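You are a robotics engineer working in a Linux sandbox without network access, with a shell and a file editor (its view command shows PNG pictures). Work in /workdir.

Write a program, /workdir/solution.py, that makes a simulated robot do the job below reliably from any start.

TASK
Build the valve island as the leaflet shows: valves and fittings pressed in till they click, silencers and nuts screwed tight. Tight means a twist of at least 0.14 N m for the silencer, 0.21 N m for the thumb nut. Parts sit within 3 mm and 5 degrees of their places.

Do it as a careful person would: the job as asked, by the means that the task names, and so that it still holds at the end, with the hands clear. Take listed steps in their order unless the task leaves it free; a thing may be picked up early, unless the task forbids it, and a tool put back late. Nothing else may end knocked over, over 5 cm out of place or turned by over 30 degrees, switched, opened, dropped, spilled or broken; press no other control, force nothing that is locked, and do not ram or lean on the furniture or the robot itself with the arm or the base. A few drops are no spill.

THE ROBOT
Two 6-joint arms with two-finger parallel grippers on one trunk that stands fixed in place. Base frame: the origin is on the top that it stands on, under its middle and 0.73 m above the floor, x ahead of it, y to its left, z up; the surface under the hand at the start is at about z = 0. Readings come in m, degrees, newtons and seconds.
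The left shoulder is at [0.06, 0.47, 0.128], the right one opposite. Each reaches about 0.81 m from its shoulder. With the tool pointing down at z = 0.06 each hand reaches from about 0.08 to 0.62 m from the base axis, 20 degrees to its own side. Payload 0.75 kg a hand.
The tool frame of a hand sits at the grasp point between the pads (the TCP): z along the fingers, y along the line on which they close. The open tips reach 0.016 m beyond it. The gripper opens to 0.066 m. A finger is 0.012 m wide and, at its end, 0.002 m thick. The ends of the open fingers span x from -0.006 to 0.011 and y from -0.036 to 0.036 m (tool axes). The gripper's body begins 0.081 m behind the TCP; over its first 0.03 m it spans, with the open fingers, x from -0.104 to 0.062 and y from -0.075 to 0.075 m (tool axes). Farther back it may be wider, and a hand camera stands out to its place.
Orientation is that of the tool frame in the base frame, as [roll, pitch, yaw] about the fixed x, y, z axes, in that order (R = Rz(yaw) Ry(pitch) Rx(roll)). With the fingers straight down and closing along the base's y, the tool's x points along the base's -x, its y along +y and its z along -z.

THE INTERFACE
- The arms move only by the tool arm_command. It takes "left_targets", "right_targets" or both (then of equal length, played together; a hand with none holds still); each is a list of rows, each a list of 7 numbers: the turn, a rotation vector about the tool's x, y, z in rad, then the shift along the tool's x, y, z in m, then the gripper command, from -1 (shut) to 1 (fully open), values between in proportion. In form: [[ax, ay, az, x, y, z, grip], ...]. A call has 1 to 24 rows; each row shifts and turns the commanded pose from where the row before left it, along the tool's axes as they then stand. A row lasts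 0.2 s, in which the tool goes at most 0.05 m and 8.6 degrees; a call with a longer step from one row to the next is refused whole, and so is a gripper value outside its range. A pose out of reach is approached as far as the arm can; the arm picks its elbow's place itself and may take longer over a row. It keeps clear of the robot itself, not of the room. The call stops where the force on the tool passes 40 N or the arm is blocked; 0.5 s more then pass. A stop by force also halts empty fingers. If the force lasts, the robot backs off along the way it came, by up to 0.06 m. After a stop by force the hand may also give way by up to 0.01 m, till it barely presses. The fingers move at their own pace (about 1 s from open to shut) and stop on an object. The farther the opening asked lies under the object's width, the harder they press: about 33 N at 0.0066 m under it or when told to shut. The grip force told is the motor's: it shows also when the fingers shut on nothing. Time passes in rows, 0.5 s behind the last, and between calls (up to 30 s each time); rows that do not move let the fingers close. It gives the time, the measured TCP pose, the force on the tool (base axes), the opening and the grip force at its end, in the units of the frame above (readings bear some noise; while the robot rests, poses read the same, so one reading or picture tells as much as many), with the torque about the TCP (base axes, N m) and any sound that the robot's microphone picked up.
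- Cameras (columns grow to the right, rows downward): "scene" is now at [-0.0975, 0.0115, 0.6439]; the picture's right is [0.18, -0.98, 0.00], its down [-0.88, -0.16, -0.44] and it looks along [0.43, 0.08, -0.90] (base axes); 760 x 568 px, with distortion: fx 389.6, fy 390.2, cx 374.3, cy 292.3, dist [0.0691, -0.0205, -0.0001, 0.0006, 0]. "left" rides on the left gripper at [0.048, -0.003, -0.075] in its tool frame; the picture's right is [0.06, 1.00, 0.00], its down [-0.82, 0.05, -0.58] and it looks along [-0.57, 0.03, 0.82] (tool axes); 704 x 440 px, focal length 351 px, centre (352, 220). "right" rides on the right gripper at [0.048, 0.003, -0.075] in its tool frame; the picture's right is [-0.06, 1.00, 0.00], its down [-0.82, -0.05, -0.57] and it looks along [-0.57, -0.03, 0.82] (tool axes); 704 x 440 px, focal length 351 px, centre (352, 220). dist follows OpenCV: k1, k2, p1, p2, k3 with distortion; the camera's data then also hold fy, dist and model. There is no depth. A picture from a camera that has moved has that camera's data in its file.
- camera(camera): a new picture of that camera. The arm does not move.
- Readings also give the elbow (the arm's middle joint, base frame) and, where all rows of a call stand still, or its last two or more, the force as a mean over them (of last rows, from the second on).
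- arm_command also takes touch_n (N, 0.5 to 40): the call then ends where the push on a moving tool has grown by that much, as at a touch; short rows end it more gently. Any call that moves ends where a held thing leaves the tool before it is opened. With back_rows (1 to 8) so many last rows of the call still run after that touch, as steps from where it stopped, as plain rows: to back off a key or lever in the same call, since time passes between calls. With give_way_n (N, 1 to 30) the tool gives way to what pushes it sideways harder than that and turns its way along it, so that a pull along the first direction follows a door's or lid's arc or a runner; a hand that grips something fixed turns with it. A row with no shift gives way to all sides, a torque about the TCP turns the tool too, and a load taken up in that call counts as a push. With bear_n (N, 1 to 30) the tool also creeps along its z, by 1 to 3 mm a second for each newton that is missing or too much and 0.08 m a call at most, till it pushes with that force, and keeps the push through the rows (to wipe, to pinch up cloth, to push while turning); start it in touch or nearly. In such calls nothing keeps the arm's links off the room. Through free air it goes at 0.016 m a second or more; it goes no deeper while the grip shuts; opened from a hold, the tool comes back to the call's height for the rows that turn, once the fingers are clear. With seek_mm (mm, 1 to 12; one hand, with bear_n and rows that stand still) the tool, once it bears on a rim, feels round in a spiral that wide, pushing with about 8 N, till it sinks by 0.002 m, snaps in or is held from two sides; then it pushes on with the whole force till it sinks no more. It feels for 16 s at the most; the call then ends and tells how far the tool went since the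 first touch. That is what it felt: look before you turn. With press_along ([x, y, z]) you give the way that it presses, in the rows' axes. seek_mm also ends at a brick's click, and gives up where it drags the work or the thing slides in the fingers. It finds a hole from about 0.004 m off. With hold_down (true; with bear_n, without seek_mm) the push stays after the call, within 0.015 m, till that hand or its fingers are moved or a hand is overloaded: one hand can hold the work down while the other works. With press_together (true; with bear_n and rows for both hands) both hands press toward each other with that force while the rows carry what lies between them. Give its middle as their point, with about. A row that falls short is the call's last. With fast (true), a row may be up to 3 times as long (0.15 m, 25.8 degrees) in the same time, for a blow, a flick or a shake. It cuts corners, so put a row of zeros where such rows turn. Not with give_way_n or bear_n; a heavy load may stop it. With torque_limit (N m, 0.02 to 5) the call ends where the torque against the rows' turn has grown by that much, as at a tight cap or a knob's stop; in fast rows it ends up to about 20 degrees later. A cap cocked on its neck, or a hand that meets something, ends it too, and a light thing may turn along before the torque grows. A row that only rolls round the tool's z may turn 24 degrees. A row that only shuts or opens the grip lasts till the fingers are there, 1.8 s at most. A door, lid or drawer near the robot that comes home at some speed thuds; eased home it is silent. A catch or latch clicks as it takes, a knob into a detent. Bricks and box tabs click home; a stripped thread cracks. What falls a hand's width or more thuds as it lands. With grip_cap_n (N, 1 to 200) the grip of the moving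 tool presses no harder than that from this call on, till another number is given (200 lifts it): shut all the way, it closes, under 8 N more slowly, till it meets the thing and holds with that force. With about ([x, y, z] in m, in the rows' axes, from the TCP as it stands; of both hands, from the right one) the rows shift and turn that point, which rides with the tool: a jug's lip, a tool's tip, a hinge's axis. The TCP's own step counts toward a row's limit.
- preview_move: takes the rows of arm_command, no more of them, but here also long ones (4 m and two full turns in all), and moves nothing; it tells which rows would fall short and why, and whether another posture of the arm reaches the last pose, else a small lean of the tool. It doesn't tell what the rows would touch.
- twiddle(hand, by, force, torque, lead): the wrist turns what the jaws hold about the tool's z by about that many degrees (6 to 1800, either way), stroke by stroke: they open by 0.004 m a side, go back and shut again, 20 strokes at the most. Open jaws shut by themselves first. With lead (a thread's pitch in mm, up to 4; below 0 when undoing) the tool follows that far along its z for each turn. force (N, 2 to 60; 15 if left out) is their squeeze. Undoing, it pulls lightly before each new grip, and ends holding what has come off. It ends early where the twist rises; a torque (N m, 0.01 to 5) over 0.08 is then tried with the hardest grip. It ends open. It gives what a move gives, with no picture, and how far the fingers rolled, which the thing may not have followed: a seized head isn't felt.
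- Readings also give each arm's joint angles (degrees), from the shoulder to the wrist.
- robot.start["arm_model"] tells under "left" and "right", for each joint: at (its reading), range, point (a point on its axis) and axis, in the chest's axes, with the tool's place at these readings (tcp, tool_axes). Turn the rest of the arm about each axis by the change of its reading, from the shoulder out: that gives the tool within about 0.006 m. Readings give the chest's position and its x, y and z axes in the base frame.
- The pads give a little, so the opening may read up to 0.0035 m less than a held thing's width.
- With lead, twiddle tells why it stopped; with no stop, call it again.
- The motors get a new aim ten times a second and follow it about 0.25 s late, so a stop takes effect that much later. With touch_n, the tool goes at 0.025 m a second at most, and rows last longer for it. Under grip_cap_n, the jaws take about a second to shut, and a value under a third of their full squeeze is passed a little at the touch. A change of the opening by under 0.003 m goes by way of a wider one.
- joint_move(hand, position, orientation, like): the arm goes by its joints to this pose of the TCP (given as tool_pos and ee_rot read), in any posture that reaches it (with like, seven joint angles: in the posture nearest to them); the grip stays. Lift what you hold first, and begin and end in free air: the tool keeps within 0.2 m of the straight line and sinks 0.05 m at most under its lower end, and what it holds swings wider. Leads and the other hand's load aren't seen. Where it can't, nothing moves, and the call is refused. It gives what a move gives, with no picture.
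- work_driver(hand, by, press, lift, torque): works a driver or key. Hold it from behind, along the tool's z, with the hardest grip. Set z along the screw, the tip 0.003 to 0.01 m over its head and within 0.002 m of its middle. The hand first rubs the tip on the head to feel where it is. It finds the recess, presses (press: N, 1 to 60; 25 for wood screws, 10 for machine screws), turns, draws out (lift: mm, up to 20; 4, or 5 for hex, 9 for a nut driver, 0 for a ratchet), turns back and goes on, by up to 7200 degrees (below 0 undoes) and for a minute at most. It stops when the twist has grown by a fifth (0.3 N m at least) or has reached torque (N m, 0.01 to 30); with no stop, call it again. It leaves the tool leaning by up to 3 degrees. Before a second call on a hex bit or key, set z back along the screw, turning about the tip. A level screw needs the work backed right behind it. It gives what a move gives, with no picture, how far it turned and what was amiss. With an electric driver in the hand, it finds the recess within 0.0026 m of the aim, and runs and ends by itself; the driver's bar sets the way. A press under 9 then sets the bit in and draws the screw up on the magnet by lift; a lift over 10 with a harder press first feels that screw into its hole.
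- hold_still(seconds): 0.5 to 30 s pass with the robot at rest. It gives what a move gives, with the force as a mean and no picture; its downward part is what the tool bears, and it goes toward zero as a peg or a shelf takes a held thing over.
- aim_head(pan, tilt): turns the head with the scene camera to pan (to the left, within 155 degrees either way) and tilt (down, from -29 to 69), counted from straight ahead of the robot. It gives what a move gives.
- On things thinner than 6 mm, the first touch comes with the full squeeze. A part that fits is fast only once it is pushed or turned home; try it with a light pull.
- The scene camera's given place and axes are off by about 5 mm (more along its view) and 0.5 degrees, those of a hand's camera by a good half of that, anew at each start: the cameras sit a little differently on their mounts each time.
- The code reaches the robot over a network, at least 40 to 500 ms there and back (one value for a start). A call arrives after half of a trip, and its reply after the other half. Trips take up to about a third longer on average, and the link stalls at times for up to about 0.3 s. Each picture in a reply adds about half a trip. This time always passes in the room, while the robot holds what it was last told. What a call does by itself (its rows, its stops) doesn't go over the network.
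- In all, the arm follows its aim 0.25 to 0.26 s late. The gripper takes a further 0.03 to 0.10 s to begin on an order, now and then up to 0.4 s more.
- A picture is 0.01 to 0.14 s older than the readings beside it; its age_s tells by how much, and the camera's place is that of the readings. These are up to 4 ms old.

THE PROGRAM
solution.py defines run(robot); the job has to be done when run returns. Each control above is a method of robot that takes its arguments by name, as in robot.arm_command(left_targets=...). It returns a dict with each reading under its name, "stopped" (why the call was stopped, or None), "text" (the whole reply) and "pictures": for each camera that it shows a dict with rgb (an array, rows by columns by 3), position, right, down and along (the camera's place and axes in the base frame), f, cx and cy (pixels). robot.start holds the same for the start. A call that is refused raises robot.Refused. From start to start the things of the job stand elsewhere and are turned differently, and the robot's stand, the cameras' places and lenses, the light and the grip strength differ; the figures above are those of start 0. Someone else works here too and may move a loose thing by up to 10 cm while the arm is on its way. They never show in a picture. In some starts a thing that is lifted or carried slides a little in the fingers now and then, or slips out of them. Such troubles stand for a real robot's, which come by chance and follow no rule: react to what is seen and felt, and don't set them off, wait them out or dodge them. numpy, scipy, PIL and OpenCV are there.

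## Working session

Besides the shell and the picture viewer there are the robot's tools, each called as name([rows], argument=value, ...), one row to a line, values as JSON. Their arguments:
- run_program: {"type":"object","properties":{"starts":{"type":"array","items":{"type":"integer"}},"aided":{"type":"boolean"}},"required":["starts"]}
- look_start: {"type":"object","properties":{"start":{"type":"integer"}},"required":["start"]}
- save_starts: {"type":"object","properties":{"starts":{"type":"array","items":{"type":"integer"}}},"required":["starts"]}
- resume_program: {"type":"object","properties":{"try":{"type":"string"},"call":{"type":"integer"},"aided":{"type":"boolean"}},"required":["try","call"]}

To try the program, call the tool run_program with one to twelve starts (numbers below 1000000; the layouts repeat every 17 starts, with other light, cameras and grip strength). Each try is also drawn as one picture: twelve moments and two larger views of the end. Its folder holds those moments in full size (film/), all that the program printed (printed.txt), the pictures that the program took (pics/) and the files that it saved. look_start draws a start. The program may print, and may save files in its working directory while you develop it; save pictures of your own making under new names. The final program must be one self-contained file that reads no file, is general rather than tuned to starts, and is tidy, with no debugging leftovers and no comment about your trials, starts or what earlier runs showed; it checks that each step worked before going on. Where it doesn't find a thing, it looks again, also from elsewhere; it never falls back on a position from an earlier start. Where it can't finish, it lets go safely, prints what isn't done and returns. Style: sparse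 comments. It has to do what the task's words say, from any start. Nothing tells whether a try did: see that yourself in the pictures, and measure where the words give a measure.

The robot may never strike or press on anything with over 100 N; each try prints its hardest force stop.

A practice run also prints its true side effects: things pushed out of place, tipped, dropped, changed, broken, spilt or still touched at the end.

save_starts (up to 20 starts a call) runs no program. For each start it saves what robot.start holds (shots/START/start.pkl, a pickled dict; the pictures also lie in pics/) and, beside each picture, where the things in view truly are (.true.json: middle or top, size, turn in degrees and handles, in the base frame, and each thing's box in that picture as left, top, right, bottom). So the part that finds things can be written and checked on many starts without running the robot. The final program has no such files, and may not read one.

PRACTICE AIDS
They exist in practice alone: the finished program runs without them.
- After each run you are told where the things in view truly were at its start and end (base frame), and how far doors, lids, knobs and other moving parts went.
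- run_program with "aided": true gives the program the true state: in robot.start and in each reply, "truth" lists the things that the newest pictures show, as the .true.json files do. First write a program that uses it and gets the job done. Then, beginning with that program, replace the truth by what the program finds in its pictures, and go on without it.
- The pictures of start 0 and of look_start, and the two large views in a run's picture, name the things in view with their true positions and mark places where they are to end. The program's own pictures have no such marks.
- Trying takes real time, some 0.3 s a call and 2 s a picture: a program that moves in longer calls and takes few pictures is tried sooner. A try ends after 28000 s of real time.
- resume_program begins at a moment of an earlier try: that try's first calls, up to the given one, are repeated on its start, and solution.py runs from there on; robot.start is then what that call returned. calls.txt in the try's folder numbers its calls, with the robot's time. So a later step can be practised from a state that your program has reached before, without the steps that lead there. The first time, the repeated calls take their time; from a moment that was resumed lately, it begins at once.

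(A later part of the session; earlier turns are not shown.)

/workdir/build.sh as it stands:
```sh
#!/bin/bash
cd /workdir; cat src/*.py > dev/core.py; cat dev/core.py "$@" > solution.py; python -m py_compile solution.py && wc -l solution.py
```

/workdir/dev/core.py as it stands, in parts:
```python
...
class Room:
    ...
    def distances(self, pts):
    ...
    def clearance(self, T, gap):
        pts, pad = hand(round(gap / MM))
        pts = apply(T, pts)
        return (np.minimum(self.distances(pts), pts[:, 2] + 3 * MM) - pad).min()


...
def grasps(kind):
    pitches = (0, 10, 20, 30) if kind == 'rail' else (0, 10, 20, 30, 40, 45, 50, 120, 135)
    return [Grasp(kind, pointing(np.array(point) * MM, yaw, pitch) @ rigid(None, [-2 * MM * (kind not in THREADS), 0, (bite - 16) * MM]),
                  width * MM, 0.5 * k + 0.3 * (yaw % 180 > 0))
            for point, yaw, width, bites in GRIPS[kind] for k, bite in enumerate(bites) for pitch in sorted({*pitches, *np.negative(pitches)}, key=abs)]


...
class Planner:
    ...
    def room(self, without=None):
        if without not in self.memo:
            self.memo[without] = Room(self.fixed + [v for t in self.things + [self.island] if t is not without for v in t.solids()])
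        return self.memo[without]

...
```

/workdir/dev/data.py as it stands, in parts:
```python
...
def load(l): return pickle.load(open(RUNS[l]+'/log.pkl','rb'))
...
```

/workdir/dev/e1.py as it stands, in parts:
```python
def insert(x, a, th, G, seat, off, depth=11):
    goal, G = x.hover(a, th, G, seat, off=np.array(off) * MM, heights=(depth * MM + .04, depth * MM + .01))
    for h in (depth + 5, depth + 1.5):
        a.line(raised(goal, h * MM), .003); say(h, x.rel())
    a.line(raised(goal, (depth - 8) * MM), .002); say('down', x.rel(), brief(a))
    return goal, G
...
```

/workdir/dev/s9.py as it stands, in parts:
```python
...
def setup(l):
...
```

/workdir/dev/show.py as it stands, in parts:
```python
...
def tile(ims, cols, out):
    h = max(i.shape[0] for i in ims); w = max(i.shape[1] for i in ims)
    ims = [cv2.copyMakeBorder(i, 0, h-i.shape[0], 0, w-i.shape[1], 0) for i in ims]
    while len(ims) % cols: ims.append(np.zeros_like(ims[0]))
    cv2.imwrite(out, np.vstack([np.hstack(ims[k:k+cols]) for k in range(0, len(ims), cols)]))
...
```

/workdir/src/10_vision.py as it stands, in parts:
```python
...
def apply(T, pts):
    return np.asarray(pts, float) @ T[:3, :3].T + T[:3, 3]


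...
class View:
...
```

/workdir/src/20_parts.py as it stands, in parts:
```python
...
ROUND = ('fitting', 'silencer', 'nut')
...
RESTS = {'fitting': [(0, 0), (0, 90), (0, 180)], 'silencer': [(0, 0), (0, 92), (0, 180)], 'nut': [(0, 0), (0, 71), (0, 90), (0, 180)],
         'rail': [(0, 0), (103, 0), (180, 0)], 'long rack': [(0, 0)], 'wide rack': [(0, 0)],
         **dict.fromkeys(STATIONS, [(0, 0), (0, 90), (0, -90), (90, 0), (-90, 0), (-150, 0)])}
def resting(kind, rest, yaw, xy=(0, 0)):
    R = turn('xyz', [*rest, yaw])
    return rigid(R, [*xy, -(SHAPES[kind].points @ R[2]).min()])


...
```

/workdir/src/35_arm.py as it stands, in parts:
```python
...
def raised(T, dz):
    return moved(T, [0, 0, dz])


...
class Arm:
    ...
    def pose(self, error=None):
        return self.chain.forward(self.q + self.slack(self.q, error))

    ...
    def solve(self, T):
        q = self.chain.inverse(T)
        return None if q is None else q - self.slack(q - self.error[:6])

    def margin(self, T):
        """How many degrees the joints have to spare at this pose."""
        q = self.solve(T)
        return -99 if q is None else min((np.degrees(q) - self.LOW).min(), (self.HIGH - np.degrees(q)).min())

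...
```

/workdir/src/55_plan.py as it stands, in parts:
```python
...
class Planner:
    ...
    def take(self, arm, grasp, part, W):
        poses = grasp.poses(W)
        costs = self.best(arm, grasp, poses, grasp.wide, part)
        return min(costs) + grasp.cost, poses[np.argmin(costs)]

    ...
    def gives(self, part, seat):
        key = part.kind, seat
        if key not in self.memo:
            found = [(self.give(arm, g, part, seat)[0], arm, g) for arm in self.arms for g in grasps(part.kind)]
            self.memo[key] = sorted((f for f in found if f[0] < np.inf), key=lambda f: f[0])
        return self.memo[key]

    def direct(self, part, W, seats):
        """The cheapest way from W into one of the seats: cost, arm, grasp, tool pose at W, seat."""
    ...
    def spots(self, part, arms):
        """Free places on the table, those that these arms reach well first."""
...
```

```bash
cd /workdir; cat src/55_plan.py; cat dev/s9.py; cat dev/s6.py; cat dev/data.py
```

```text
# Where to hold a part: point (mm), turn of the jaws, width, and how far the fingertips may pass the point.
GRIPS = {'fitting': [((0, 0, 19), 0, 15, (4, 2))], 'silencer': [((0, 0, 31), 0, 24, (9, 5))], 'nut': [((0, 0, 21), 0, 27.6, (10, 4))],
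         'rail': [((0, 0, 17), 0, 11.2, (7,))],
         **dict.fromkeys(STATIONS, [((0, 0, 24), yaw, 21.6 if yaw % 180 else 60, (9, 5)) for yaw in (0, 90, 180, 270)])}
# How far above its seat a part meets the manifold (m).
ENTRY = {'fitting': 0.011, 'silencer': 0.009, 'rail': 0.026, 'nut': 0.0205, **dict.fromkeys(STATIONS, 0.011)}
# Length of the thread (mm) and the twist asked for.
THREADS = {'silencer': (5, 0.14), 'nut': (8, 0.21)}
PITCH = 1.25


class Grasp:
    def __init__(self, kind, T, width, cost=0.0):
        self.kind, self.T, self.width, self.cost = kind, T, width, cost
        self.wide, self.loose = min(width + 0.016, 0.066), min(width + 0.008, 0.066)
        self.slant = np.degrees(np.arccos(np.clip(-T[2, 2], -1, 1)))

    def poses(self, W):
        spins = range(0, 360, 15) if self.kind in ROUND else (0, 180) if self.kind == 'rail' else (0,)
        return [W @ rigid(turn('z', spin)) @ self.T for spin in spins]


@lru_cache
def grasps(kind):
    pitches = (0, 10, 20, 30) if kind == 'rail' else (0, 10, 20, 30, 40, 45, 50, 120, 135)
    return [Grasp(kind, pointing(np.array(point) * MM, yaw, pitch) @ rigid(None, [-2 * MM * (kind not in THREADS), 0, (bite - 16) * MM]),
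                  width * MM, 0.5 * k + 0.3 * (yaw % 180 > 0))
            for point, yaw, width, bites in GRIPS[kind] for k, bite in enumerate(bites) for pitch in sorted({*pitches, *np.negative(pitches)}, key=abs)]


def above(arm, T, height, slanting=True):
    """The way to a pose: straight down at last, along the fingers before that."""
    back = slanting * max(height - 0.03, 0) * T[:3, 2] / T[2, 2] * [1, 1, 0]
    lifted = moved(T, back + [0, 0, height])
    return arm.leaned(lifted, (T if slanting else lifted)[:3, 3])


def strain(arm, T, gap, room, lift):
    """What it costs to put the hand there; infinite where it can't go."""
    if T[2, 2] > -0.6 or abs(T[2, 1]) > 0.35:
        return np.inf
    margin = min(arm.margin(T), arm.margin(raised(T, lift)))
    clear = room.clearance(T, gap) if margin > 0 else -1
    if clear < 0:
        return np.inf
    return 2 / (1 + margin / 1.5) + 3 / (1 + clear / (2 * MM)) + np.arccos(min(-T[2, 2], 1)) + 0.05 * abs(arm.solve(T)[5])


class Planner:
    def __init__(self, arms, fixed, island, things, failures):
        self.arms, self.fixed, self.island, self.things, self.failures = arms, fixed, island, things, failures
        self.memo = {}

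    def room(self, without=None):
        if without not in self.memo:
            self.memo[without] = Room(self.fixed + [v for t in self.things + [self.island] if t is not without for v in t.solids()])
        return self.memo[without]

    def best(self, arm, grasp, poses, gap, part, lift=0.03):
        costs = [strain(arm, T, gap, self.room(part), lift) for T in poses]
        costs = [c + 1.5 * sum(side == arm.side and np.abs(F - T).max() < 0.3 and np.abs(F - T)[:, 3].max() < 0.015 for side, F in self.failures)
                 if c < np.inf else c for c, T in zip(costs, poses)]
        return costs

    def take(self, arm, grasp, part, W):
        poses = grasp.poses(W)
        costs = self.best(arm, grasp, poses, grasp.wide, part)
        return min(costs) + grasp.cost, poses[np.argmin(costs)]

    def give(self, arm, grasp, part, seat):
        """Cost, tool pose at the seat and, for a screw, the degrees that one stroke can turn it."""
        if grasp.slant > 35:
            return np.inf, None, 0
        poses = grasp.poses(self.island.T @ rigid(None, np.array(seat) * MM))
        costs = np.array(self.best(arm, grasp, poses, grasp.loose, part, ENTRY[grasp.kind] + 0.008))
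        strokes = np.zeros(len(poses))
        if grasp.kind in THREADS:
            rolls = [arm.solve(T)[5] if c < 2.6 + np.radians(grasp.slant) else np.nan for T, c in zip(poses, costs)]
            for k in range(len(poses)):
                while strokes[k] < 300 and 0 < rolls[k - int(strokes[k] / 15) - 1] - rolls[k - int(strokes[k] / 15)] < 1:
                    strokes[k] += 15
            costs = np.where(strokes >= 45, 0.3 * costs + 150 / (strokes + 1) + grasp.slant / 12, np.inf)
        else:
            mouth = np.array([seat]) * MM + [0, 0, ENTRY[grasp.kind] + MM]
            for k in np.flatnonzero(costs < costs.min() + 0.5):
                eye = (inv(self.island.T) @ raised(poses[k], 0.03) @ arm.lens)[:3, 3]
                costs[k] += 0.5 * self.island.shape.hides(eye, mouth)[0]
            costs += grasp.slant / 25
        k = np.argmin(costs)
        return costs[k], poses[k], strokes[k]

    def gives(self, part, seat):
        key = part.kind, seat
        if key not in self.memo:
            found = [(self.give(arm, g, part, seat)[0], arm, g) for arm in self.arms for g in grasps(part.kind)]
            self.memo[key] = sorted((f for f in found if f[0] < np.inf), key=lambda f: f[0])
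        return self.memo[key]

    def direct(self, part, W, seats):
        """The cheapest way from W into one of the seats: cost, arm, grasp, tool pose at W, seat."""
        best = np.inf, None, None, None, None
        for seat in seats:
            for cost, arm, grasp in self.gives(part, seat):
                if cost > best[0]:
                    break
                more, T = self.take(arm, grasp, part, W)
                if cost + more < best[0]:
                    best = cost + more, arm, grasp, T, seat
        return best

    def spots(self, part, arms):
        """Free places on the table, those that these arms reach well first."""
        grid = np.array([(x, y, 0.0) for x in np.arange(0.08, 0.52, 0.02) for y in np.arange(-0.44, 0.45, 0.02)])
        free = self.room(part).distances(grid) - (0.02 if part.kind in ROUND else 0.03)
        cost = sum(np.abs(np.linalg.norm((grid - arm.chain.base)[:, :2], axis=1) - 0.38) ** 2 for arm in arms) - free
        chosen = []
        for k in np.argsort(cost):
            if free[k] > 0.01 and len(chosen) < 9 and all(np.linalg.norm(grid[k] - c) > 0.045 for c in chosen):
                chosen.append(grid[k])
        return chosen

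    def set_down(self, arm, grasp, part, seats, rests):
        """The best place to leave the part for a new grip: cost and tool pose."""
        takers = {arm} | {next(iter(self.gives(part, seat)), (0, arm))[1] for seat in seats[:1]}
        best = np.inf, None
        for rest in rests:
            if (resting(part.kind, rest, 0) @ grasp.T)[2, 2] > -0.6:
                continue
            for spot in self.spots(part, takers):
                for yaw in range(0, 360, 30):
                    W = resting(part.kind, rest, yaw, spot[:2])
                    cost = self.best(arm, grasp, [W @ grasp.T], grasp.wide, part)[0] + 5 * (rest != (0, 0))
                    if cost < best[0]:
                        free = self.room(part).distances(apply(W, np.vstack([part.shape.p[::20], part.shape.points[::3]]))).min()
                        cost += 0.02 / free if free > 0.012 else np.inf
                    if cost < best[0] and rest == (0, 0) and seats:
                        key = part, spot.tobytes(), yaw * (part.kind not in ROUND)
                        if key not in self.memo:
                            self.memo[key] = min(self.direct(part, W, seats)[0], 20)
                        cost += self.memo[key]
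                    if cost < best[0]:
                        best = cost, W @ grasp.T
        return best

    def by_table(self, part, seats):
        rests = [r for r in RESTS[part.kind] if r == (0, 0) or resting(part.kind, r, 0)[2, 2] > part.T[2, 2] + 0.5]
        takes = sorted(((*self.take(arm, g, part, part.T), arm, g) for arm in self.arms for g in grasps(part.kind)), key=lambda t: t[0])
        best = np.inf, None, None, None, None
        for arm in self.arms:
            for cost, T, _, grasp in [t for t in takes if t[2] is arm][:7]:
                if cost + 3 < best[0]:
                    cost += 2 + self.set_down(arm, grasp, part, seats, rests)[0]
                    if cost < best[0]:
                        best = cost, arm, grasp, T, None
        return best

    def next_move(self, todo):
        """Part, arm, grasp, tool pose and seat; no seat where the part has to be set down first."""
        parts = [(t, [seat for kind, seat in todo if kind == t.kind]) for t in self.things if any(kind == t.kind for kind, _ in todo)]
        moves = [(*self.direct(part, part.T, seats), part) for part, seats in parts]
        if min((m[0] for m in moves), default=0) > 6:
            moves += [(*self.by_table(part, seats), part) for part, seats in parts]
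        cost, arm, grasp, T, seat, part = min(moves, key=lambda m: m[0], default=[np.inf] + [None] * 5)
        log('plan %.1f' % cost, part and part.kind, arm and arm.side, grasp and (round(grasp.width / MM), round(grasp.slant), grasp.cost), seat)  # dbg
        return (part, arm, grasp, T, seat) if cost < np.inf else None
from data import *
import core,time
class R: pass
N2={**NAMES,'valve rack':'long rack','fittings rack':'wide rack'}
def setup(l):
    D=load(l); T=truth(D); r=R(); r.start=D['start']; arms=[Arm(r,h) for h in('left','right')]
    v=View(D['log'][0]['pic']); th=[]
    for t in T:
        k=N2.get(t['name'],t['name'])
        if k=='leaflet': L=rigid(turn('z',t['yaw']+90),[*t['centre'][:2],0])@rigid(None,[-.096,0,0])
        elif k=='manifold': isl=Thing(k,rigid(turn('z',t['yaw']),[*t['centre'][:2],0]))
        elif k in SHAPES:
            if t['tilt']<10: th.append(Thing(k,rigid(turn('z',t['yaw']),[*t['centre'][:2],0])))
            else: th+=[x for x in Scan(v,v.read,np.zeros((v.h,v.w),np.uint8)).find([k]*(2 if k=='silencer' else 1)+['rail'],lambda p:0) if x.kind==k and x.T[2,2]<.9]
    return arms,sum(fixtures(arms,L),[]),isl,th
def simulate(arms,fixed,isl,th):
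    todo=list(STEPS); parts=[(SHAPES['manifold'],np.eye(4))]; out=[]; last=[None]
    core.log=lambda *a:last.__setitem__(0,a)
    for it in range(30):
        if not todo: break
        now=[s for s in todo if s[0]==todo[0][0] or s[0] in STATIONS]
        P=Planner(arms,fixed,isl,th,[]); m=P.next_move(now)
        if m is None: out.append('STUCK %s'%now); break
        part,arm,g,T,seat=m; tag='%s%s%s'%(part.kind[:3],arm.side[0].upper(),last[0][0][5:])+('/%d'%g.slant if g.slant>1 else '')+('x' if part.kind in STATIONS and g.width<.03 else '')+'s'*(g.cost>.4)
        if seat:
            if part.kind in THREADS: tag+='(%d)'%P.give(arm,g,part,seat)[2]
            todo.remove((part.kind,seat)); th.remove(part); parts.append((part.shape,rigid(None,np.array(seat)*MM))); isl.shape=joined(parts)
        else:
            rests=[r for r in RESTS[part.kind] if r==(0,0) or resting(part.kind,r,0)[2,2]>part.T[2,2]+.5]
            part.T=P.set_down(arm,g,part,[s for k,s in now if k==part.kind],rests)[1]@inv(g.T); tag+='>TABLE'
        out.append(tag)
    return out
if __name__=='__main__':
  for l in map(int,sys.argv[1:]):
    t=time.time(); print(l,*simulate(*setup(l)),'%.0fs'%(time.time()-t),flush=True)
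from data import *
from show import tile
import time
class R: pass
ims=[];ST={}
for l in map(int,sys.argv[1:]):
    D=load(l); e=D['log'][0]; T=truth(D); v=View(e['pic']); r=R(); r.start=D['start']; arms=[Arm(r,h) for h in('left','right')]
    L,sc=find_leaflet(v,v.read); t=[t for t in T if t['name']=='leaflet'][0]
    Lt=rigid(turn('z',t['yaw']+90),[*t['centre'][:2],0])@rigid(None,[-.096,0,0]); d=untwist(inv(Lt)@L); t1=time.time()
    W,s2=find_manifold(v,v.read,SHAPES['manifold'],(.3,0),.25)
    fx,sheet=fixtures(arms,L); mask=masked(v,v.read,fx+[apply(L,[(z*np.tan(LEAN),y,z) for z in(.03,.3) for y in(-.215,.215)])])
    sc=Scan(v,v.read,mask); DEBUG.clear(); th=[]; t1=time.time()
    th=sc.find(['long rack','wide rack']+[k for k,_ in STEPS],lambda p:0)
    out=[];fp=[]
    N2={**NAMES,'valve rack':'long rack','fittings rack':'wide rack'}
    for k,Wk,first,s in DEBUG:
        c=apply(Wk,(SHAPES[k].points.min(0)+SHAPES[k].points.max(0))/2)
        m=[t for t in T if N2.get(t['name'],t['name'])==k and np.linalg.norm(c[:2]-t['centre'][:2])<.03]
        used=any(x.T is Wk for x in th)
        if m and used:
            t=m[0]; tilt=np.degrees(np.arccos(np.clip(Wk[2,2],-1,1))); dy=(np.degrees(np.arctan2(Wk[1,0],Wk[0,0]))-t['yaw']+180)%360-180
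            if k not in STATIONS: dy=(dy+90)%180-90
            ST.setdefault(k,[]).append((first,s)); out.append(''+(k+' TILT %.0f/%.0f'%(tilt,t['tilt']) if abs(tilt-t['tilt'])>10 else k+' YAW%.0f'%dy if k not in ROUND and abs(dy)>6 and tilt<10 else ''))
        elif first>(.62 if k=='fitting' else .8) and s>.35 or used: fp.append('%s%s %.2f %.2f (%.2f %.2f)'%('USED ' if used else '',k[:3],first,s,*c[:2]))
    print(l,'%.1fs'%(time.time()-t1),len(out),*filter(None,out),'FP',*fp)
    im=v.rgb[...,::-1].copy(); cv2.drawContours(im,cv2.findContours(mask,cv2.RETR_LIST,1)[0],-1,(0,0,255))
    for x in th:
        for u,w in outline(v,x.shape,inv(v.read)@x.T)[1].round().astype(int): im[w,u]=(255,0,255)
    im=cv2.resize(v.rgb[...,::-1],None,fx=2,fy=2,interpolation=cv2.INTER_CUBIC); cv2.drawContours(im,[c*2 for c in cv2.findContours(mask,cv2.RETR_LIST,1)[0]],-1,(0,0,255))
    for x in th:
        for u,w in (outline(v,x.shape,inv(v.read)@x.T)[1]*2+.5).round().astype(int): im[w,u]=(255,0,255)
    ims.append(im[330:880,400:1100])
tile(ims[:4],2,'v/a.png')
for k,a in ST.items(): print(k,np.percentile(a,[0,10,50],axis=0).T.ravel())
import sys,glob,pickle; sys.path.insert(0,'/workdir/dev')
from core import *
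np.set_printoptions(precision=2,suppress=True,linewidth=200)
RUNS={int(d.split('start')[1])%17:d for d in glob.glob('/workdir/runs/01[23]_*')}
def load(l): return pickle.load(open(RUNS[l]+'/log.pkl','rb'))
NAMES = {'kick valve': 'kick', 'lift valve': 'lift', 'belt valve': 'belt', 'tape valve': 'tape', 'tube fitting': 'fitting', 'thumb nut': 'nut', 'clamp rail': 'rail'}
def truth(D):
    out=[]
    for e in D['log']:
        for t in e['truth'] or []:
            if not any(o['name']==t['name'] and np.linalg.norm(np.subtract(o['centre'],t['centre']))<.004 for o in out): out.append(t)
    return out
```

```bash
cd /workdir; cat dev/exp.py dev/e1.py dev/sheet.py dev/show.py; ls runs
```

```text
import pickle, os
np.set_printoptions(precision=2, suppress=True, linewidth=200)
OUT = open('out.txt', 'w')
def say(*a): print(*a, file=OUT, flush=True)
def fmt(T): x = untwist(T); return np.r_[np.degrees(x[:3]), x[3:] * 1e3]
NAMES = {'kick valve': 'kick', 'lift valve': 'lift', 'belt valve': 'belt', 'tape valve': 'tape', 'tube fitting': 'fitting', 'thumb nut': 'nut', 'clamp rail': 'rail'}
N = [0]
def dump(view, items, blocked=None, tag=''):
    im = np.ascontiguousarray(view.rgb[..., ::-1]); im = cv2.resize(im, None, fx=2, fy=2, interpolation=cv2.INTER_CUBIC)
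    for s, T in items:
        for u, v in outline(view, s, T, blocked)[1]: cv2.circle(im, (int(u * 2 + 1), int(v * 2 + 1)), 1, (255, 0, 255), -1)
    N[0] += 1; cv2.imwrite('d%03d_%s.jpg' % (N[0], tag), im)
class Ex:
    def __init__(s, robot):
        s.robot = robot; s.tr = Tracker(); s.arms = {h: Arm(robot, h) for h in ('left', 'right')}
        for h, a in s.arms.items():
            a.find_fingers(View(robot.start['pictures'][h])); s.tr.add(a, a.DOUBT)
        for h, sg in (('left', 1), ('right', -1)): s.arms[h].swing(pointing([.3, sg * .55, .2]))
        robot.aim_head(pan=0, tilt=62)
        s.things = []
        for t in s.truth():
            k = NAMES.get(t['name'], t['name'])
            if k in SHAPES and t['tilt'] < 10:
                th = Thing(k, rigid(turn('z', t['yaw']), [*t['centre'][:2], 0])); s.things.append(th); s.tr.add(th, [.002, .002, .02])
        s.man = s.get('manifold'); s.parts = [(SHAPES['manifold'], np.eye(4))]
    def truth(s): return s.robot.camera(camera='scene')['truth']
    def get(s, k, near=(.3, 0)): return min([t for t in s.things if t.kind == k], key=lambda t: np.linalg.norm(t.T[:2, 3] - near))
    def see(s, a, th, view=None, blocked=None, tag='see'):
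        view = view or a.look(); b = a.shade(view) if blocked is None else blocked
        s.tr.loosen(a, a.DOUBT * .03)
        pr = s.tr.prior(a, th); T, sc, H = locate(view, th.shape, pr, b)
        say(tag, th.kind, round(sc, 2), fmt(inv(pr[0]) @ T)); dump(view, [(th.shape, T)], b, tag)
        if sc > .3: s.tr.update(a, th, T, H)
        return a.eye() @ T
    def go(s, a, T, z=.16):
        P = a.pose()
        if P[2, 3] < z - .01: a.line(raised(P, z - P[2, 3]))
        a.swing(raised(T, max(0, z - T[2, 3])))
        if T[2, 3] < z: a.line(T)
    def calibrate(s, a):
        sg = 1 if a.side == 'left' else -1
        for yaw, pitch, z in ((-45, 20, .19), (-110, 10, .16), (0, -20, .16)):
            s.go(a, pointing(s.man.T[:3, 3] + [-.02, sg * .05, z], sg * yaw, pitch)); s.see(a, s.man, tag='cal')
            say('err', np.degrees(a.error))
    def held(s, a, th, view, G):
        b = a.shade(view); T0 = inv(a.lens) @ G
        cov = np.diag([.012, .04, .012, .0015, .0006, .0015]) ** 2
        A = np.zeros((6, 6)); R = G[:3, :3].T; A[:3, :3] = A[3:, 3:] = R; c = inv(G)[:3, 3] + R @ [0, 0, .01]; A[3:, :3] = np.cross(c, R.T).T
        T, sc, H = locate(view, th.shape, (T0, np.linalg.inv(A @ cov @ A.T)), b)
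        say('held', round(sc, 2), fmt(a.lens @ T @ inv(G)), 'gap', a.gap); dump(view, [(th.shape, T)], b, 'held')
        return a.lens @ T, cv2.dilate(th.shape.draw(view, T, b.copy()), np.ones((5, 5)))
    def pick(s, a, th, g, width):
        a.jaws(min(.066, width + .024))
        s.go(a, raised(th.T @ g, .06)); W = s.see(a, th)
        a.line(raised(W @ g, .025)); W = s.see(a, th)
        a.line(W @ g, .006); say('at', fmt(inv(W @ g) @ a.pose())); ok = a.settle(W @ g, .7 * MM); say('settled', ok, fmt(inv(W @ g) @ a.pose()))
        W = s.see(a, th); G = inv(a.pose()) @ W; G[1, 3] -= apply(G, g[:3, 3])[1]
        a.jaws(0)
        a.line(raised(a.pose(), .03), .01)
        return s.held(a, th, a.look(), G)[0]
    def hover(s, a, th, G, seat, heights=(.05, .02), off=(0, 0, 0)):
        S = rigid(None, np.array(seat) * MM + off)
        s.go(a, raised(s.man.T @ S @ inv(G), heights[0]))
        for h in heights[1:] + (None,):
            view = a.look(); G, b = s.held(a, th, view, G); M = s.see(a, s.man, view, b, 'man')
            P = a.pose() @ G; D = inv(M @ S) @ P
            if th.kind in ('fitting', 'silencer', 'nut'): S = S @ rigid(turn('z', np.degrees(np.arctan2(D[1, 0], D[0, 0]))))
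            say('rel', fmt(inv(M @ S) @ P)); goal = M @ S @ inv(G)
            if h: a.line(raised(goal, h), .008); say('at', fmt(inv(M @ S) @ a.pose() @ G)); a.settle(raised(goal, h))
        s.rel = lambda: fmt(inv(M @ S) @ a.pose() @ G)
        return goal, G
    def add(s, th, seat):
        s.parts.append((th.shape, rigid(None, np.array(seat) * MM))); s.man.shape = joined(s.parts); s.things.remove(th); s.tr.loosen(s.man, [.001, .001, .005])
    def true(s, name):
        T = s.truth(); m = [t for t in T if t['name'] == 'manifold']
        say('truth', [(t['centre'], t['yaw'], t['tilt']) for t in m])
        if m:
            M = inv(rigid(turn('z', m[0]['yaw']), [*m[0]['centre'][:2], 0]))
            for t in T:
                p = apply(M, t['centre'])
                if abs(p[0]) < .14 and abs(p[1]) < .06 and t['name'] != 'manifold': say('   ', t['name'], p * 1e3, t['yaw'], t['tilt'], t['foot_top_z'], {k: v for k, v in t.items() if k not in ('name', 'centre', 'size', 'yaw', 'tilt', 'foot_top_z', 'box')})
def grasp(th, z, yaw, pitch=0, y=0):
    """world yaw"""
    return pointing([0, y * MM, z * MM], yaw - np.degrees(np.arctan2(th.T[1, 0], th.T[0, 0])), pitch)

def brief(a): return [l for l in a.reply['text'].split('\n') if not l.startswith(('left_', 'right_', 'chest', 'head', 'time', 'left joints', 'right joints'))], a.force, a.reply[a.side + '_torque']
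CALLS = []
_play = Arm.play
def play(self, aims, **o):
    q0, a0 = self.q.copy(), self.aim.copy(); r = _play(self, aims, **o); CALLS.append((self.side, q0, a0, np.array(aims), self.q.copy(), self.force, self.reply[self.side + '_torque'])); return r
Arm.play = play
def insert(x, a, th, G, seat, off, depth=11):
    goal, G = x.hover(a, th, G, seat, off=np.array(off) * MM, heights=(depth * MM + .04, depth * MM + .01))
    for h in (depth + 5, depth + 1.5):
        a.line(raised(goal, h * MM), .003); say(h, x.rel())
    a.line(raised(goal, (depth - 8) * MM), .002); say('down', x.rel(), brief(a))
    return goal, G
def finish(x, a, th, G, seat, w):
    a.push([0, 0, -1]); x.held(a, th, a.look(), G)
    a.jaws(w); say(brief(a)); a.line(raised(a.pose(), .05), .01); x.add(th, seat); x.see(a, x.man); x.true('')

def tz(a): return np.array(a.reply[a.side + '_torque']) @ a.chain.forward(a.q)[:3, 2]
def roll(a, deg, step=24, **o):
    n = int(np.ceil(abs(deg) / step)); return a.play([a.aim + np.radians([0, 0, 0, 0, 0, deg * (i + 1) / n]) for i in range(n)], **o)
def screw(x, a, th, G, goal, w, strokes):
    total = 0; tight = False
    for k in range(strokes):
        while a.q[5] < np.radians(130):
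            q0 = a.q[5]; roll(a, 20 if tight else 46, 23); total += np.degrees(a.q[5] - q0); t1 = tz(a)
            say('  roll %.0f t %.2f lag %.2f gap %.1f' % (total, t1, np.degrees(a.aim[5] - a.q[5]), a.gap * 1e3), x.rel()[3:], brief(a)[:2])
            tight = tight or t1 > .2
        z = x.rel()[5]; P = a.pose()
        a.play([a.aim + s * (a.q - a.aim) for s in (.5, 1, 1)]); a.jaws(w + .008)
        roll(a, -130 - np.degrees(a.q[5]), 23); say(' back %.2f' % tz(a), x.rel()[3:])
        P = a.pose(); P[:2, 3] = (goal @ G)[:2, 3]; P[:3, :3] = pointing([0, 0, 0], np.degrees(np.arctan2(P[0, 1] * -1, P[1, 1])))[:3, :3]; a.settle(P, 1 * MM)
        a.jaws(0); x.true('')
        if tight: break
def run(robot):
    x = Ex(robot)
    try:
        if x.man.T[1, 3] > 0:
            a = x.arms['left']; x.calibrate(a)
            for kind, seat, off in (('kick', (-48, 14.2, 13), (0, 0, 0)), ('lift', (-16, 14.2, 13), (1.5, 0, 0))):
                th = x.get(kind); g = pointing([0, 0, .033], 180, 0) @ rigid(None, [-.002, 0, 0])
                G = x.pick(a, th, g, .06); goal, G = insert(x, a, th, G, seat, off)
                for f, sw in ((3, 0), (3, 2), (8, 0), (13, 0), (18, 0)):
                    a.push([0, 0, -f], sway=sw); say(f, sw, x.rel(), brief(a))
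                    if 'snap' in a.reply['text']: break
                finish(x, a, th, G, seat, .066)
            th = x.get('rail'); g = pointing([.010, 0, .026], 0, 0); seat = (0, 30, 50)
            G = x.pick(a, th, g, .012); goal, G = insert(x, a, th, G, seat, (0, 0, 0), 26)
            a.line(raised(goal, 0), .004); say('down', x.rel(), brief(a))
            a.push([0, 0, -2]); say(x.rel(), brief(a))
            finish(x, a, th, G, seat, .02)
            kind, seat, z, depth, w, n = 'nut', (-88, 30, 55), 33, 21, .028, 13
            th = x.get(kind, (.1, .1))
        else:
            a = x.arms['right']; x.calibrate(a)
            kind, seat, z, depth, w, n = 'silencer', (112, -26, 15), 43, 9, .024, 9
            th = x.get(kind, (.3, -.3))
        G = x.pick(a, th, grasp(th, z, 180), .027)
        G = G @ rigid(turn('z', np.degrees(np.arctan2(*(inv(G)[[1, 0], 0]))) + 90))
        goal, G = insert(x, a, th, G, seat, (0, 0, 0), depth)
        a.line(raised(goal, .004), .003); a.push([0, 0, -2]); say(x.rel(), brief(a)); x.true('')
        screw(x, a, th, G, goal, w, n)
        dump(a.look(), [], None, 'tw'); a.jaws(w + .008)
        a.line(raised(a.pose(), .05), .01); x.add(th, seat); x.see(a, x.man); x.true('')
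    finally:
        pickle.dump(CALLS, open('calls.pkl', 'wb'))
import sys,glob,cv2,numpy as np
d=sys.argv[1]; sc=float(sys.argv[2]); cols=int(sys.argv[3]); ims=[]
for k in sys.argv[4:]:
    crop=None
    if ':' in k: k,c=k.split(':'); crop=[int(v) for v in c.split(',')]
    f=sorted(glob.glob(f'/workdir/runs/{d}*/d{int(k):03d}_*.jpg') if k.isdigit() else glob.glob(f'/workdir/runs/{d}*/{k}'))[0]
    im=cv2.imread(f)
    if crop: im=im[crop[1]:crop[3],crop[0]:crop[2]]
    im=cv2.resize(im,None,fx=sc,fy=sc,interpolation=cv2.INTER_AREA); cv2.putText(im,f.split('/')[-1][:-4],(4,14),0,.5,(0,0,255),1); ims.append(im)
h=max(i.shape[0] for i in ims); w=max(i.shape[1] for i in ims)
ims=[cv2.copyMakeBorder(i,0,h-i.shape[0],0,w-i.shape[1],0) for i in ims]
while len(ims)%cols: ims.append(ims[0]*0)
cv2.imwrite('/workdir/v/a.png',np.vstack([np.hstack(ims[k:k+cols]) for k in range(0,len(ims),cols)]))
from vision import *
def overlay(view, items, scale=3, pad=25, blocked=None, box=None, gamma=1.0):
    im = np.clip((view.rgb[..., ::-1]/255.)**gamma*255,0,255).astype(np.uint8)
    uvs = [outline(view, s, T, blocked)[1] for s, T in items]
    allp = np.vstack(uvs)
    if box is None:
        x0, y0 = np.maximum(allp.min(0) - pad, 0).astype(int); x1, y1 = (allp.max(0) + pad).astype(int)
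    else: x0, y0, x1, y1 = box
    big = cv2.resize(im[y0:y1, x0:x1], None, fx=scale, fy=scale, interpolation=cv2.INTER_CUBIC)
    for u, v in allp:
        cv2.circle(big, (int((u-x0+.5)*scale), int((v-y0+.5)*scale)), 1 if scale > 3 else 0, (255, 0, 255), -1)
    return big
def tile(ims, cols, out):
    h = max(i.shape[0] for i in ims); w = max(i.shape[1] for i in ims)
    ims = [cv2.copyMakeBorder(i, 0, h-i.shape[0], 0, w-i.shape[1], 0) for i in ims]
    while len(ims) % cols: ims.append(np.zeros_like(ims[0]))
    cv2.imwrite(out, np.vstack([np.hstack(ims[k:k+cols]) for k in range(0, len(ims), cols)]))
def darkmask(view):
    g = view.img.max(2); m = (g < 0.42*np.percentile(g, 80)).astype(np.uint8)
    m = cv2.morphologyEx(m, cv2.MORPH_OPEN, np.ones((9, 9)))
    n, lab, st, _ = cv2.connectedComponentsWithStats(m)
    m = np.isin(lab, [i for i in range(1, n) if st[i, 4] > 8000]).astype(np.uint8)
    return cv2.dilate(m, np.ones((9, 9)))
002_start11
003_start11
004_start11
005_start26
005_start43
005_start9
006_start26
007_start1
008_start1
008_start18
008_start2
009_start15
010_start13
010_start15
011_start0
011_start13
012_start17
012_start18
012_start19
012_start20
012_start21
012_start22
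012_start23
012_start24
012_start25
013_start27
013_start28
013_start29
013_start30
013_start31
013_start32
013_start33
013_start43
```

View /workdir/start0/pics/000_scene.png

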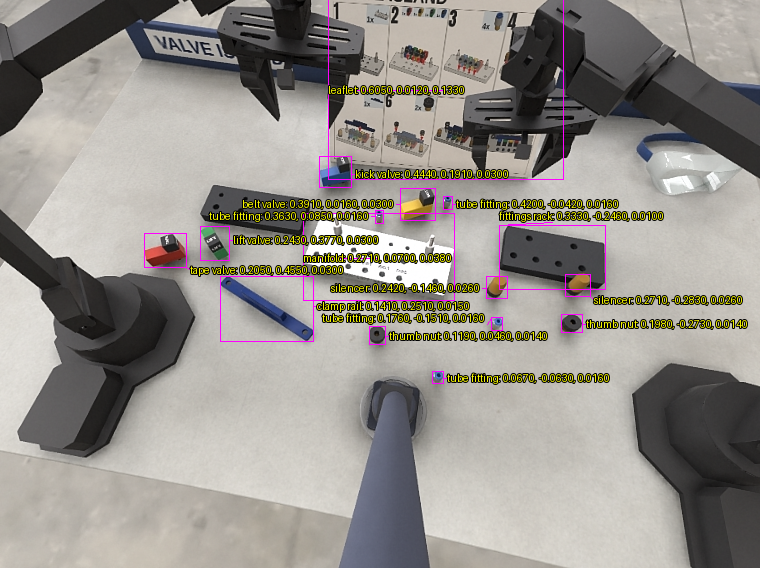

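```bash
cd /workdir; cat > dev/s10.py <<'EOF'
from s9 import *
for l in (1,16,10):
    arms,fixed,isl,th=setup(l); part=[t for t in th if t.T[2,2]<.9][0]
    print('L',l,part.kind,part.T[:3].round(2).tolist(),'man',isl.T[:2,3])
    P=Planner(arms,fixed,isl,th,[])
    for arm in arms:
        for g in grasps(part.kind):
            T=part.T@g.T
            if T[2,2]<-.6 and abs(T[2,1])<.35 and g.cost<.4:
                print('  ',arm.side,round(g.width*1e3),round(g.slant),'tilt %.0f'%np.degrees(np.arccos(-T[2,2])),'margin %.0f %.0f'%(arm.margin(T),arm.margin(raised(T,.03))),'clear %.1f'%(P.room(part).clearance(T,g.wide)*1e3), None if arm.solve(T) is None else np.degrees(arm.solve(T)).round(0)) if arm.margin(T)>-30 and 35<g.slant<55 else 0
EOF
python dev/s10.py; python - <<'EOF'
import sys; sys.path.insert(0,'/workdir/dev')
from data import *
from show import tile
tile([View(load(l)['log'][0]['pic']).rgb[120:480,100:660,::-1].copy() for l in (1,16,14,10)],2,'/workdir/v/a.png')
EOF
```

```text
L 1 kick [[0.0, -0.0, -1.0, 0.12], [0.0, 1.0, -0.0, 0.27], [1.0, -0.0, 0.0, 0.01]] man [ 0.39 -0.01]
   left 60 40 tilt 50 margin 4 4 clear 1.9 [-121.    9.  145.   46.   66. -156.]
   left 60 45 tilt 45 margin 3 4 clear 1.8 [-119.    5.  146.   44.   63. -152.]
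   left 60 50 tilt 40 margin 2 3 clear 1.8 [-116.    1.  147.   42.   59. -147.]
   left 60 40 tilt 50 margin 3 3 clear -9.8 [-122.   10.  145.   46.   66.   23.]
   left 60 45 tilt 45 margin 3 4 clear 2.5 [-119.    6.  146.   44.   62.   27.]
   left 60 50 tilt 40 margin 2 3 clear 2.4 [-116.    2.  147.   42.   59.   32.]
L 16 belt [[0.0, 0.06, 1.0, 0.48], [0.0, -1.0, 0.06, 0.26], [1.0, 0.0, -0.0, 0.01]] man [0.36 0.05]
L 10 belt [[0.0, 0.52, -0.85, 0.45], [-0.0, -0.85, -0.52, 0.15], [-1.0, 0.0, 0.0, 0.01]] man [ 0.28 -0.01]
   left 60 40 tilt 50 margin 27 31 clear -36.8 [-61.  40.  87.  55.  69.  59.]
   left 60 45 tilt 45 margin 29 32 clear -21.4 [-59.  38.  87.  50.  67.  63.]
   left 60 50 tilt 40 margin 30 33 clear -12.2 [-58.  37.  87.  45.  65.  67.]
   left 60 40 tilt 50 margin 28 31 clear -11.8 [ -60.   39.   87.   55.   69. -120.]
   left 60 45 tilt 45 margin 29 32 clear -11.4 [ -59.   38.   87.   50.   67. -116.]
   left 60 50 tilt 40 margin 31 34 clear -11.8 [ -57.   36.   87.   45.   65. -112.]
   right 60 40 tilt 50 margin 8 8 clear -36.8 [  66.   59.   49.  -46.   37. -117.]
   right 60 45 tilt 45 margin 2 1 clear -21.4 [  65.   61.   42.  -35.   43. -128.]
   right 60 50 tilt 40 margin -7 -10 clear -12.2 [  65.   64.   33.  -27.   51. -136.]
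   right 60 40 tilt 50 margin 8 7 clear -11.8 [ 66.  59.  48. -45.  38.  62.]
   right 60 45 tilt 45 margin 1 -1 clear -11.4 [ 65.  61.  41. -34.  44.  51.]
   right 60 50 tilt 40 margin -10 -14 clear -11.8 [ 64.  66.  30. -26.  53.  43.]
```

View /workdir/v/a.png

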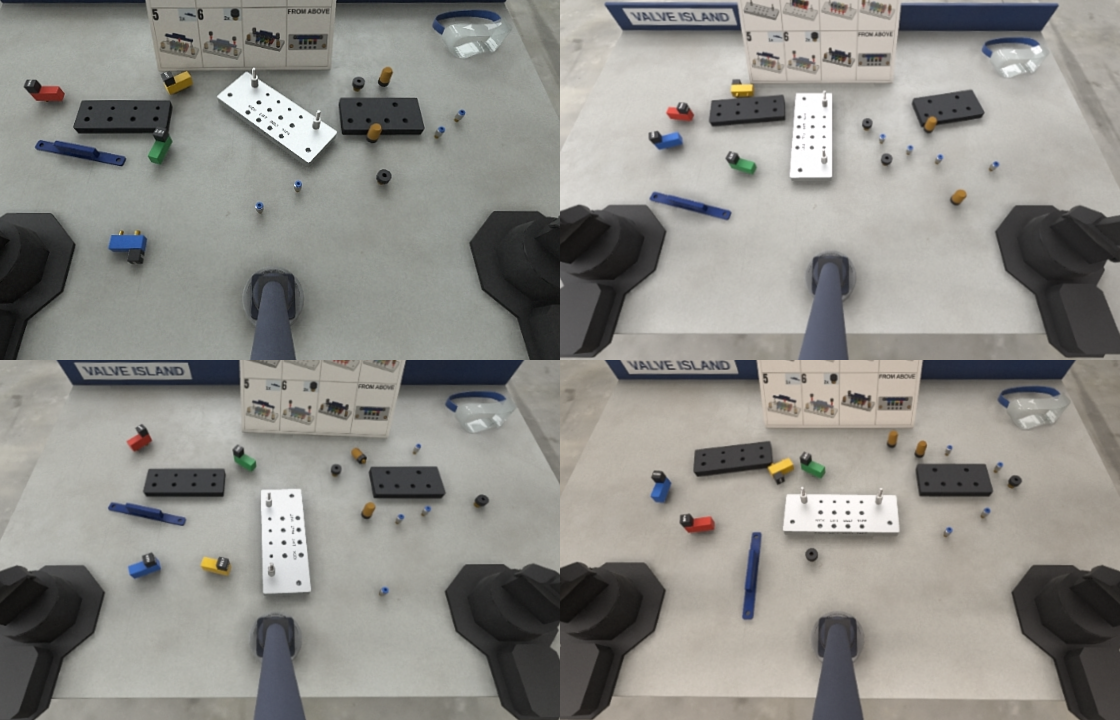

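```bash
cd /workdir; python - <<'EOF'
s=open('src/55_plan.py').read()
a=s.index("    def set_down(self"); b=s.index("    def next_move")
s=s[:a]+'''    def onward(self, part, W, seats):
        """Roughly what it costs to go on from there."""
        if W[2, 2] > 0.9:
            return min(self.direct(part, W, seats)[0], 20) if seats else 0
        righting = [g for g in grasps(part.kind) if 38 < g.slant - (80 if W[2, 2] < -0.5 else 0) < 56 and g.cost < 0.4]
        return 20 - 10 * W[2, 2] + min([20] + [self.take(arm, g, part, W)[0] for arm in self.arms for g in righting])

    def set_down(self, arm, grasp, part, seats):
        """The best place to leave the part for a new grip: cost and tool pose."""
        takers = {arm} | {next(iter(self.gives(part, seat)), (0, arm))[1] for seat in seats[:1]}
        best = np.inf, None
        for rest in RESTS[part.kind]:
            if (resting(part.kind, rest, 0) @ grasp.T)[2, 2] > -0.6 or best[0] < 20 * (rest != (0, 0)):
                continue
            for spot in self.spots(part, takers):
                for yaw in range(0, 360, 30):
                    W = resting(part.kind, rest, yaw, spot[:2])
                    cost = self.best(arm, grasp, [W @ grasp.T], grasp.wide, part)[0]
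                    if cost < best[0]:
                        free = self.room(part).distances(apply(W, np.vstack([part.shape.p[::20], part.shape.points[::3]]))).min()
                        cost += 0.02 / free if free > 0.012 else np.inf
                    if cost < best[0]:
                        key = part, spot.tobytes(), rest, yaw * (part.kind not in ROUND or rest != (0, 0))
                        if key not in self.memo:
                            self.memo[key] = self.onward(part, W, seats)
                        cost += self.memo[key]
                    if cost < best[0]:
                        best = cost, W @ grasp.T
        return best

    def by_table(self, part, seats):
        best = np.inf, None, None, None, None
        for low, high in ((0, 56), (56, 100), (100, 180)):
            for arm in self.arms:
                takes = [(*self.take(arm, g, part, part.T), g) for g in grasps(part.kind) if low <= g.slant < high]
                for cost, T, grasp in sorted(takes, key=lambda t: t[0])[:5]:
                    if cost + 3 + 20 * (low > 0) < best[0]:
                        cost += 1.5 + self.set_down(arm, grasp, part, seats)[0]
                        if cost < best[0]:
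                            best = cost, arm, grasp, T, None
        return best

'''+s[b:]
s=s.replace("45, 50, 120, 135)","45, 50, 70, 90, 120, 135)").replace("default=0) > 6:","default=0) > 5:")
open('src/55_plan.py','w').write(s)
s=open('dev/s9.py').read()
s=s.replace("            rests=[r for r in RESTS[part.kind] if r==(0,0) or resting(part.kind,r,0)[2,2]>part.T[2,2]+.5]\n","").replace(",rests)",")")
open('dev/s9.py','w').write(s)
EOF
./build.sh; (python dev/s9.py 0 1 2 3 4 5 6 7 8 > /tmp/a.txt & python dev/s9.py 9 10 11 12 13 14 15 16 > /tmp/b.txt; wait); cat /tmp/a.txt /tmp/b.txt
```

```text
1074 solution.py
0 kicL1.7 belL1.9 lifL2.1 tapL4.6/20s fitL1.6 fitR1.7 fitL1.7 fitR3.5/9 silR1.0(300) silR3.8>TABLE silL1.0(300) raiL1.5 nutL1.1(300) nutR1.4(300) 16s
1 belL3.0/9xs lifL4.8/29s tapL4.3>TABLE tapR1.5 kicL9.3/45s>TABLE kicR3.4/20s fitR1.6 fitR1.8 fitR4.8/29s fitR5.2>TABLE fitL2.6/9 silR1.0(300) silR3.8>TABLE silL1.0(300) raiL5.3>TABLE raiR2.2/9 nutR1.2(300) nutR7.2>TABLE nutL4.4/20(105) 26s
2 lifL2.9/9xs belL3.6/9 tapL3.9 kicL4.6/29s fitR1.5 fitR1.5 fitR1.6 fitL2.0 silR1.2(300) silL1.2(225) raiL4.8>TABLE raiR1.5 nutR1.2(300) nutR1.3(300) 17s
3 lifL1.6 belL1.7 kicL2.3 tapL6.1/9>TABLE tapL2.6/9s fitR1.8 fitR2.9/9 fitR4.1/20 fitR4.2>TABLE fitL1.6 silL1.0(285) silR1.1(300) raiL2.7 nutL1.2(285) nutR3.1/9(120) 18s
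4 kicL3.0/9x belL4.2/20xs tapL4.5>TABLE tapR1.5 lifL6.5/9>TABLE lifR2.8/9s fitR1.6 fitL1.7 fitR1.9 fitR3.9/20s silL1.0(300) silR1.1(300) raiR2.9/9 nutR1.2(300) nutR6.8>TABLE nutL3.9/9(75) 19s
5 kicL1.7 lifL2.7/9 belL3.8/9 tapL4.0/20s fitR1.7 fitR2.7/9 fitR3.9/20 fitR4.2>TABLE fitL1.6 silR1.0(300) silR3.6>TABLE silL1.0(300) raiL3.4/20 nutR1.3(300) nutR5.3/20>TABLE nutL1.2(300) 16s
6 kicL1.5 belL1.7 tapL3.0/9 lifL4.1/20s fitR2.7/9 fitR3.0/9 fitR3.7/20s fitR3.8/20s silL2.3/9(285) silL3.6/9(120) raiL1.3 nutL1.3(300) nutL4.0/20(195) 10s
7 lifL1.6 belL1.6 kicL1.7 tapL5.1/9x>TABLE tapL1.5 fitR1.6 fitR1.6 fitR1.6 fitR4.4/20s silR1.0(285) silR2.9/9(210) raiL1.4 nutR1.2(285) nutR3.3/9(120) 16s
8 kicL1.7 belL3.0/9s tapL3.9/20s lifL4.9/29s fitR1.6 fitR1.6 fitR1.7 fitR4.5/20s silR1.0(300) silR2.9/9(150) raiL3.2/9 nutR1.2(300) nutR3.9/9(75) 14s
9 lifL1.6 belL2.0 kicL2.1 tapL2.7/9s fitL1.6 fitR1.6 fitR1.6 fitR1.8 silR1.0(300) silR3.7>TABLE silL1.0(300) raiL2.1 nutL1.2(300) nutR1.2(300) 15s
10 kicL1.6 lifL2.1 tapL2.7/9s belL8.2/49s>TABLE belL1.7 fitR1.5 fitR1.7 fitR1.7 fitR1.8 silR1.0(300) silR4.4/20(90) raiL1.6 nutL1.2(300) nutR1.2(300) 17s
11 lifR1.8 tapR2.9/9s kicR4.8/29s belL4.2>TABLE belR1.6 fitR1.8 fitR2.1 fitR3.1/9 fitR3.7/9 silR1.3(300) silR1.3(300) raiL4.4/20 nutR1.3(285) nutR1.8(300) 15s
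12 kicR1.6 lifL1.8 tapL2.6/9s belL3.2s fitR1.5 fitR1.7 fitR1.8 fitR2.0 silR1.1(285) silR1.2(300) raiL1.5 nutR1.2(300) nutR5.1/20(105) 18s
13 kicL1.6 lifL1.7 belL2.6/9s tapR2.7/9s fitR1.6 fitR1.6 fitR1.9 fitR2.9/9 silR1.3(300) silR3.3/9(210) raiL2.6/9 nutR1.2(300) nutR1.3(300) 16s
14 tapL1.6 belL1.6 lifL1.7 kicL2.2 fitR1.7 fitR1.9 fitR2.0 fitR2.4 silR1.0(300) silR26.3/90s>TABLE silR5.9/50>TABLE silR1.0(300) raiL1.4 nutR1.2(300) nutR1.3(300) 23s
15 kicL1.6 belL1.6 tapL1.7 lifL3.7/20s fitL1.6 fitR4.3/20 fitL4.8/29s fitR4.2>TABLE fitL1.6 silR1.0(300) silR3.7>TABLE silL1.0(300) raiL1.8 nutL1.2(285) nutR3.3/9(150) 15s
16 tapL1.6 lifL1.6 kicL1.8 belL26.1/89s>TABLE belL7.0/50s>TABLE belL1.6 fitL4.9/29s fitR4.3>TABLE fitL1.6 fitR4.3>TABLE fitL1.6 fitR4.7>TABLE fitL1.7 silR3.1/9(135) silR4.3>TABLE silL1.5(300) raiL3.5/9 nutR1.2(300) nutR5.8/29(90) 37s
```

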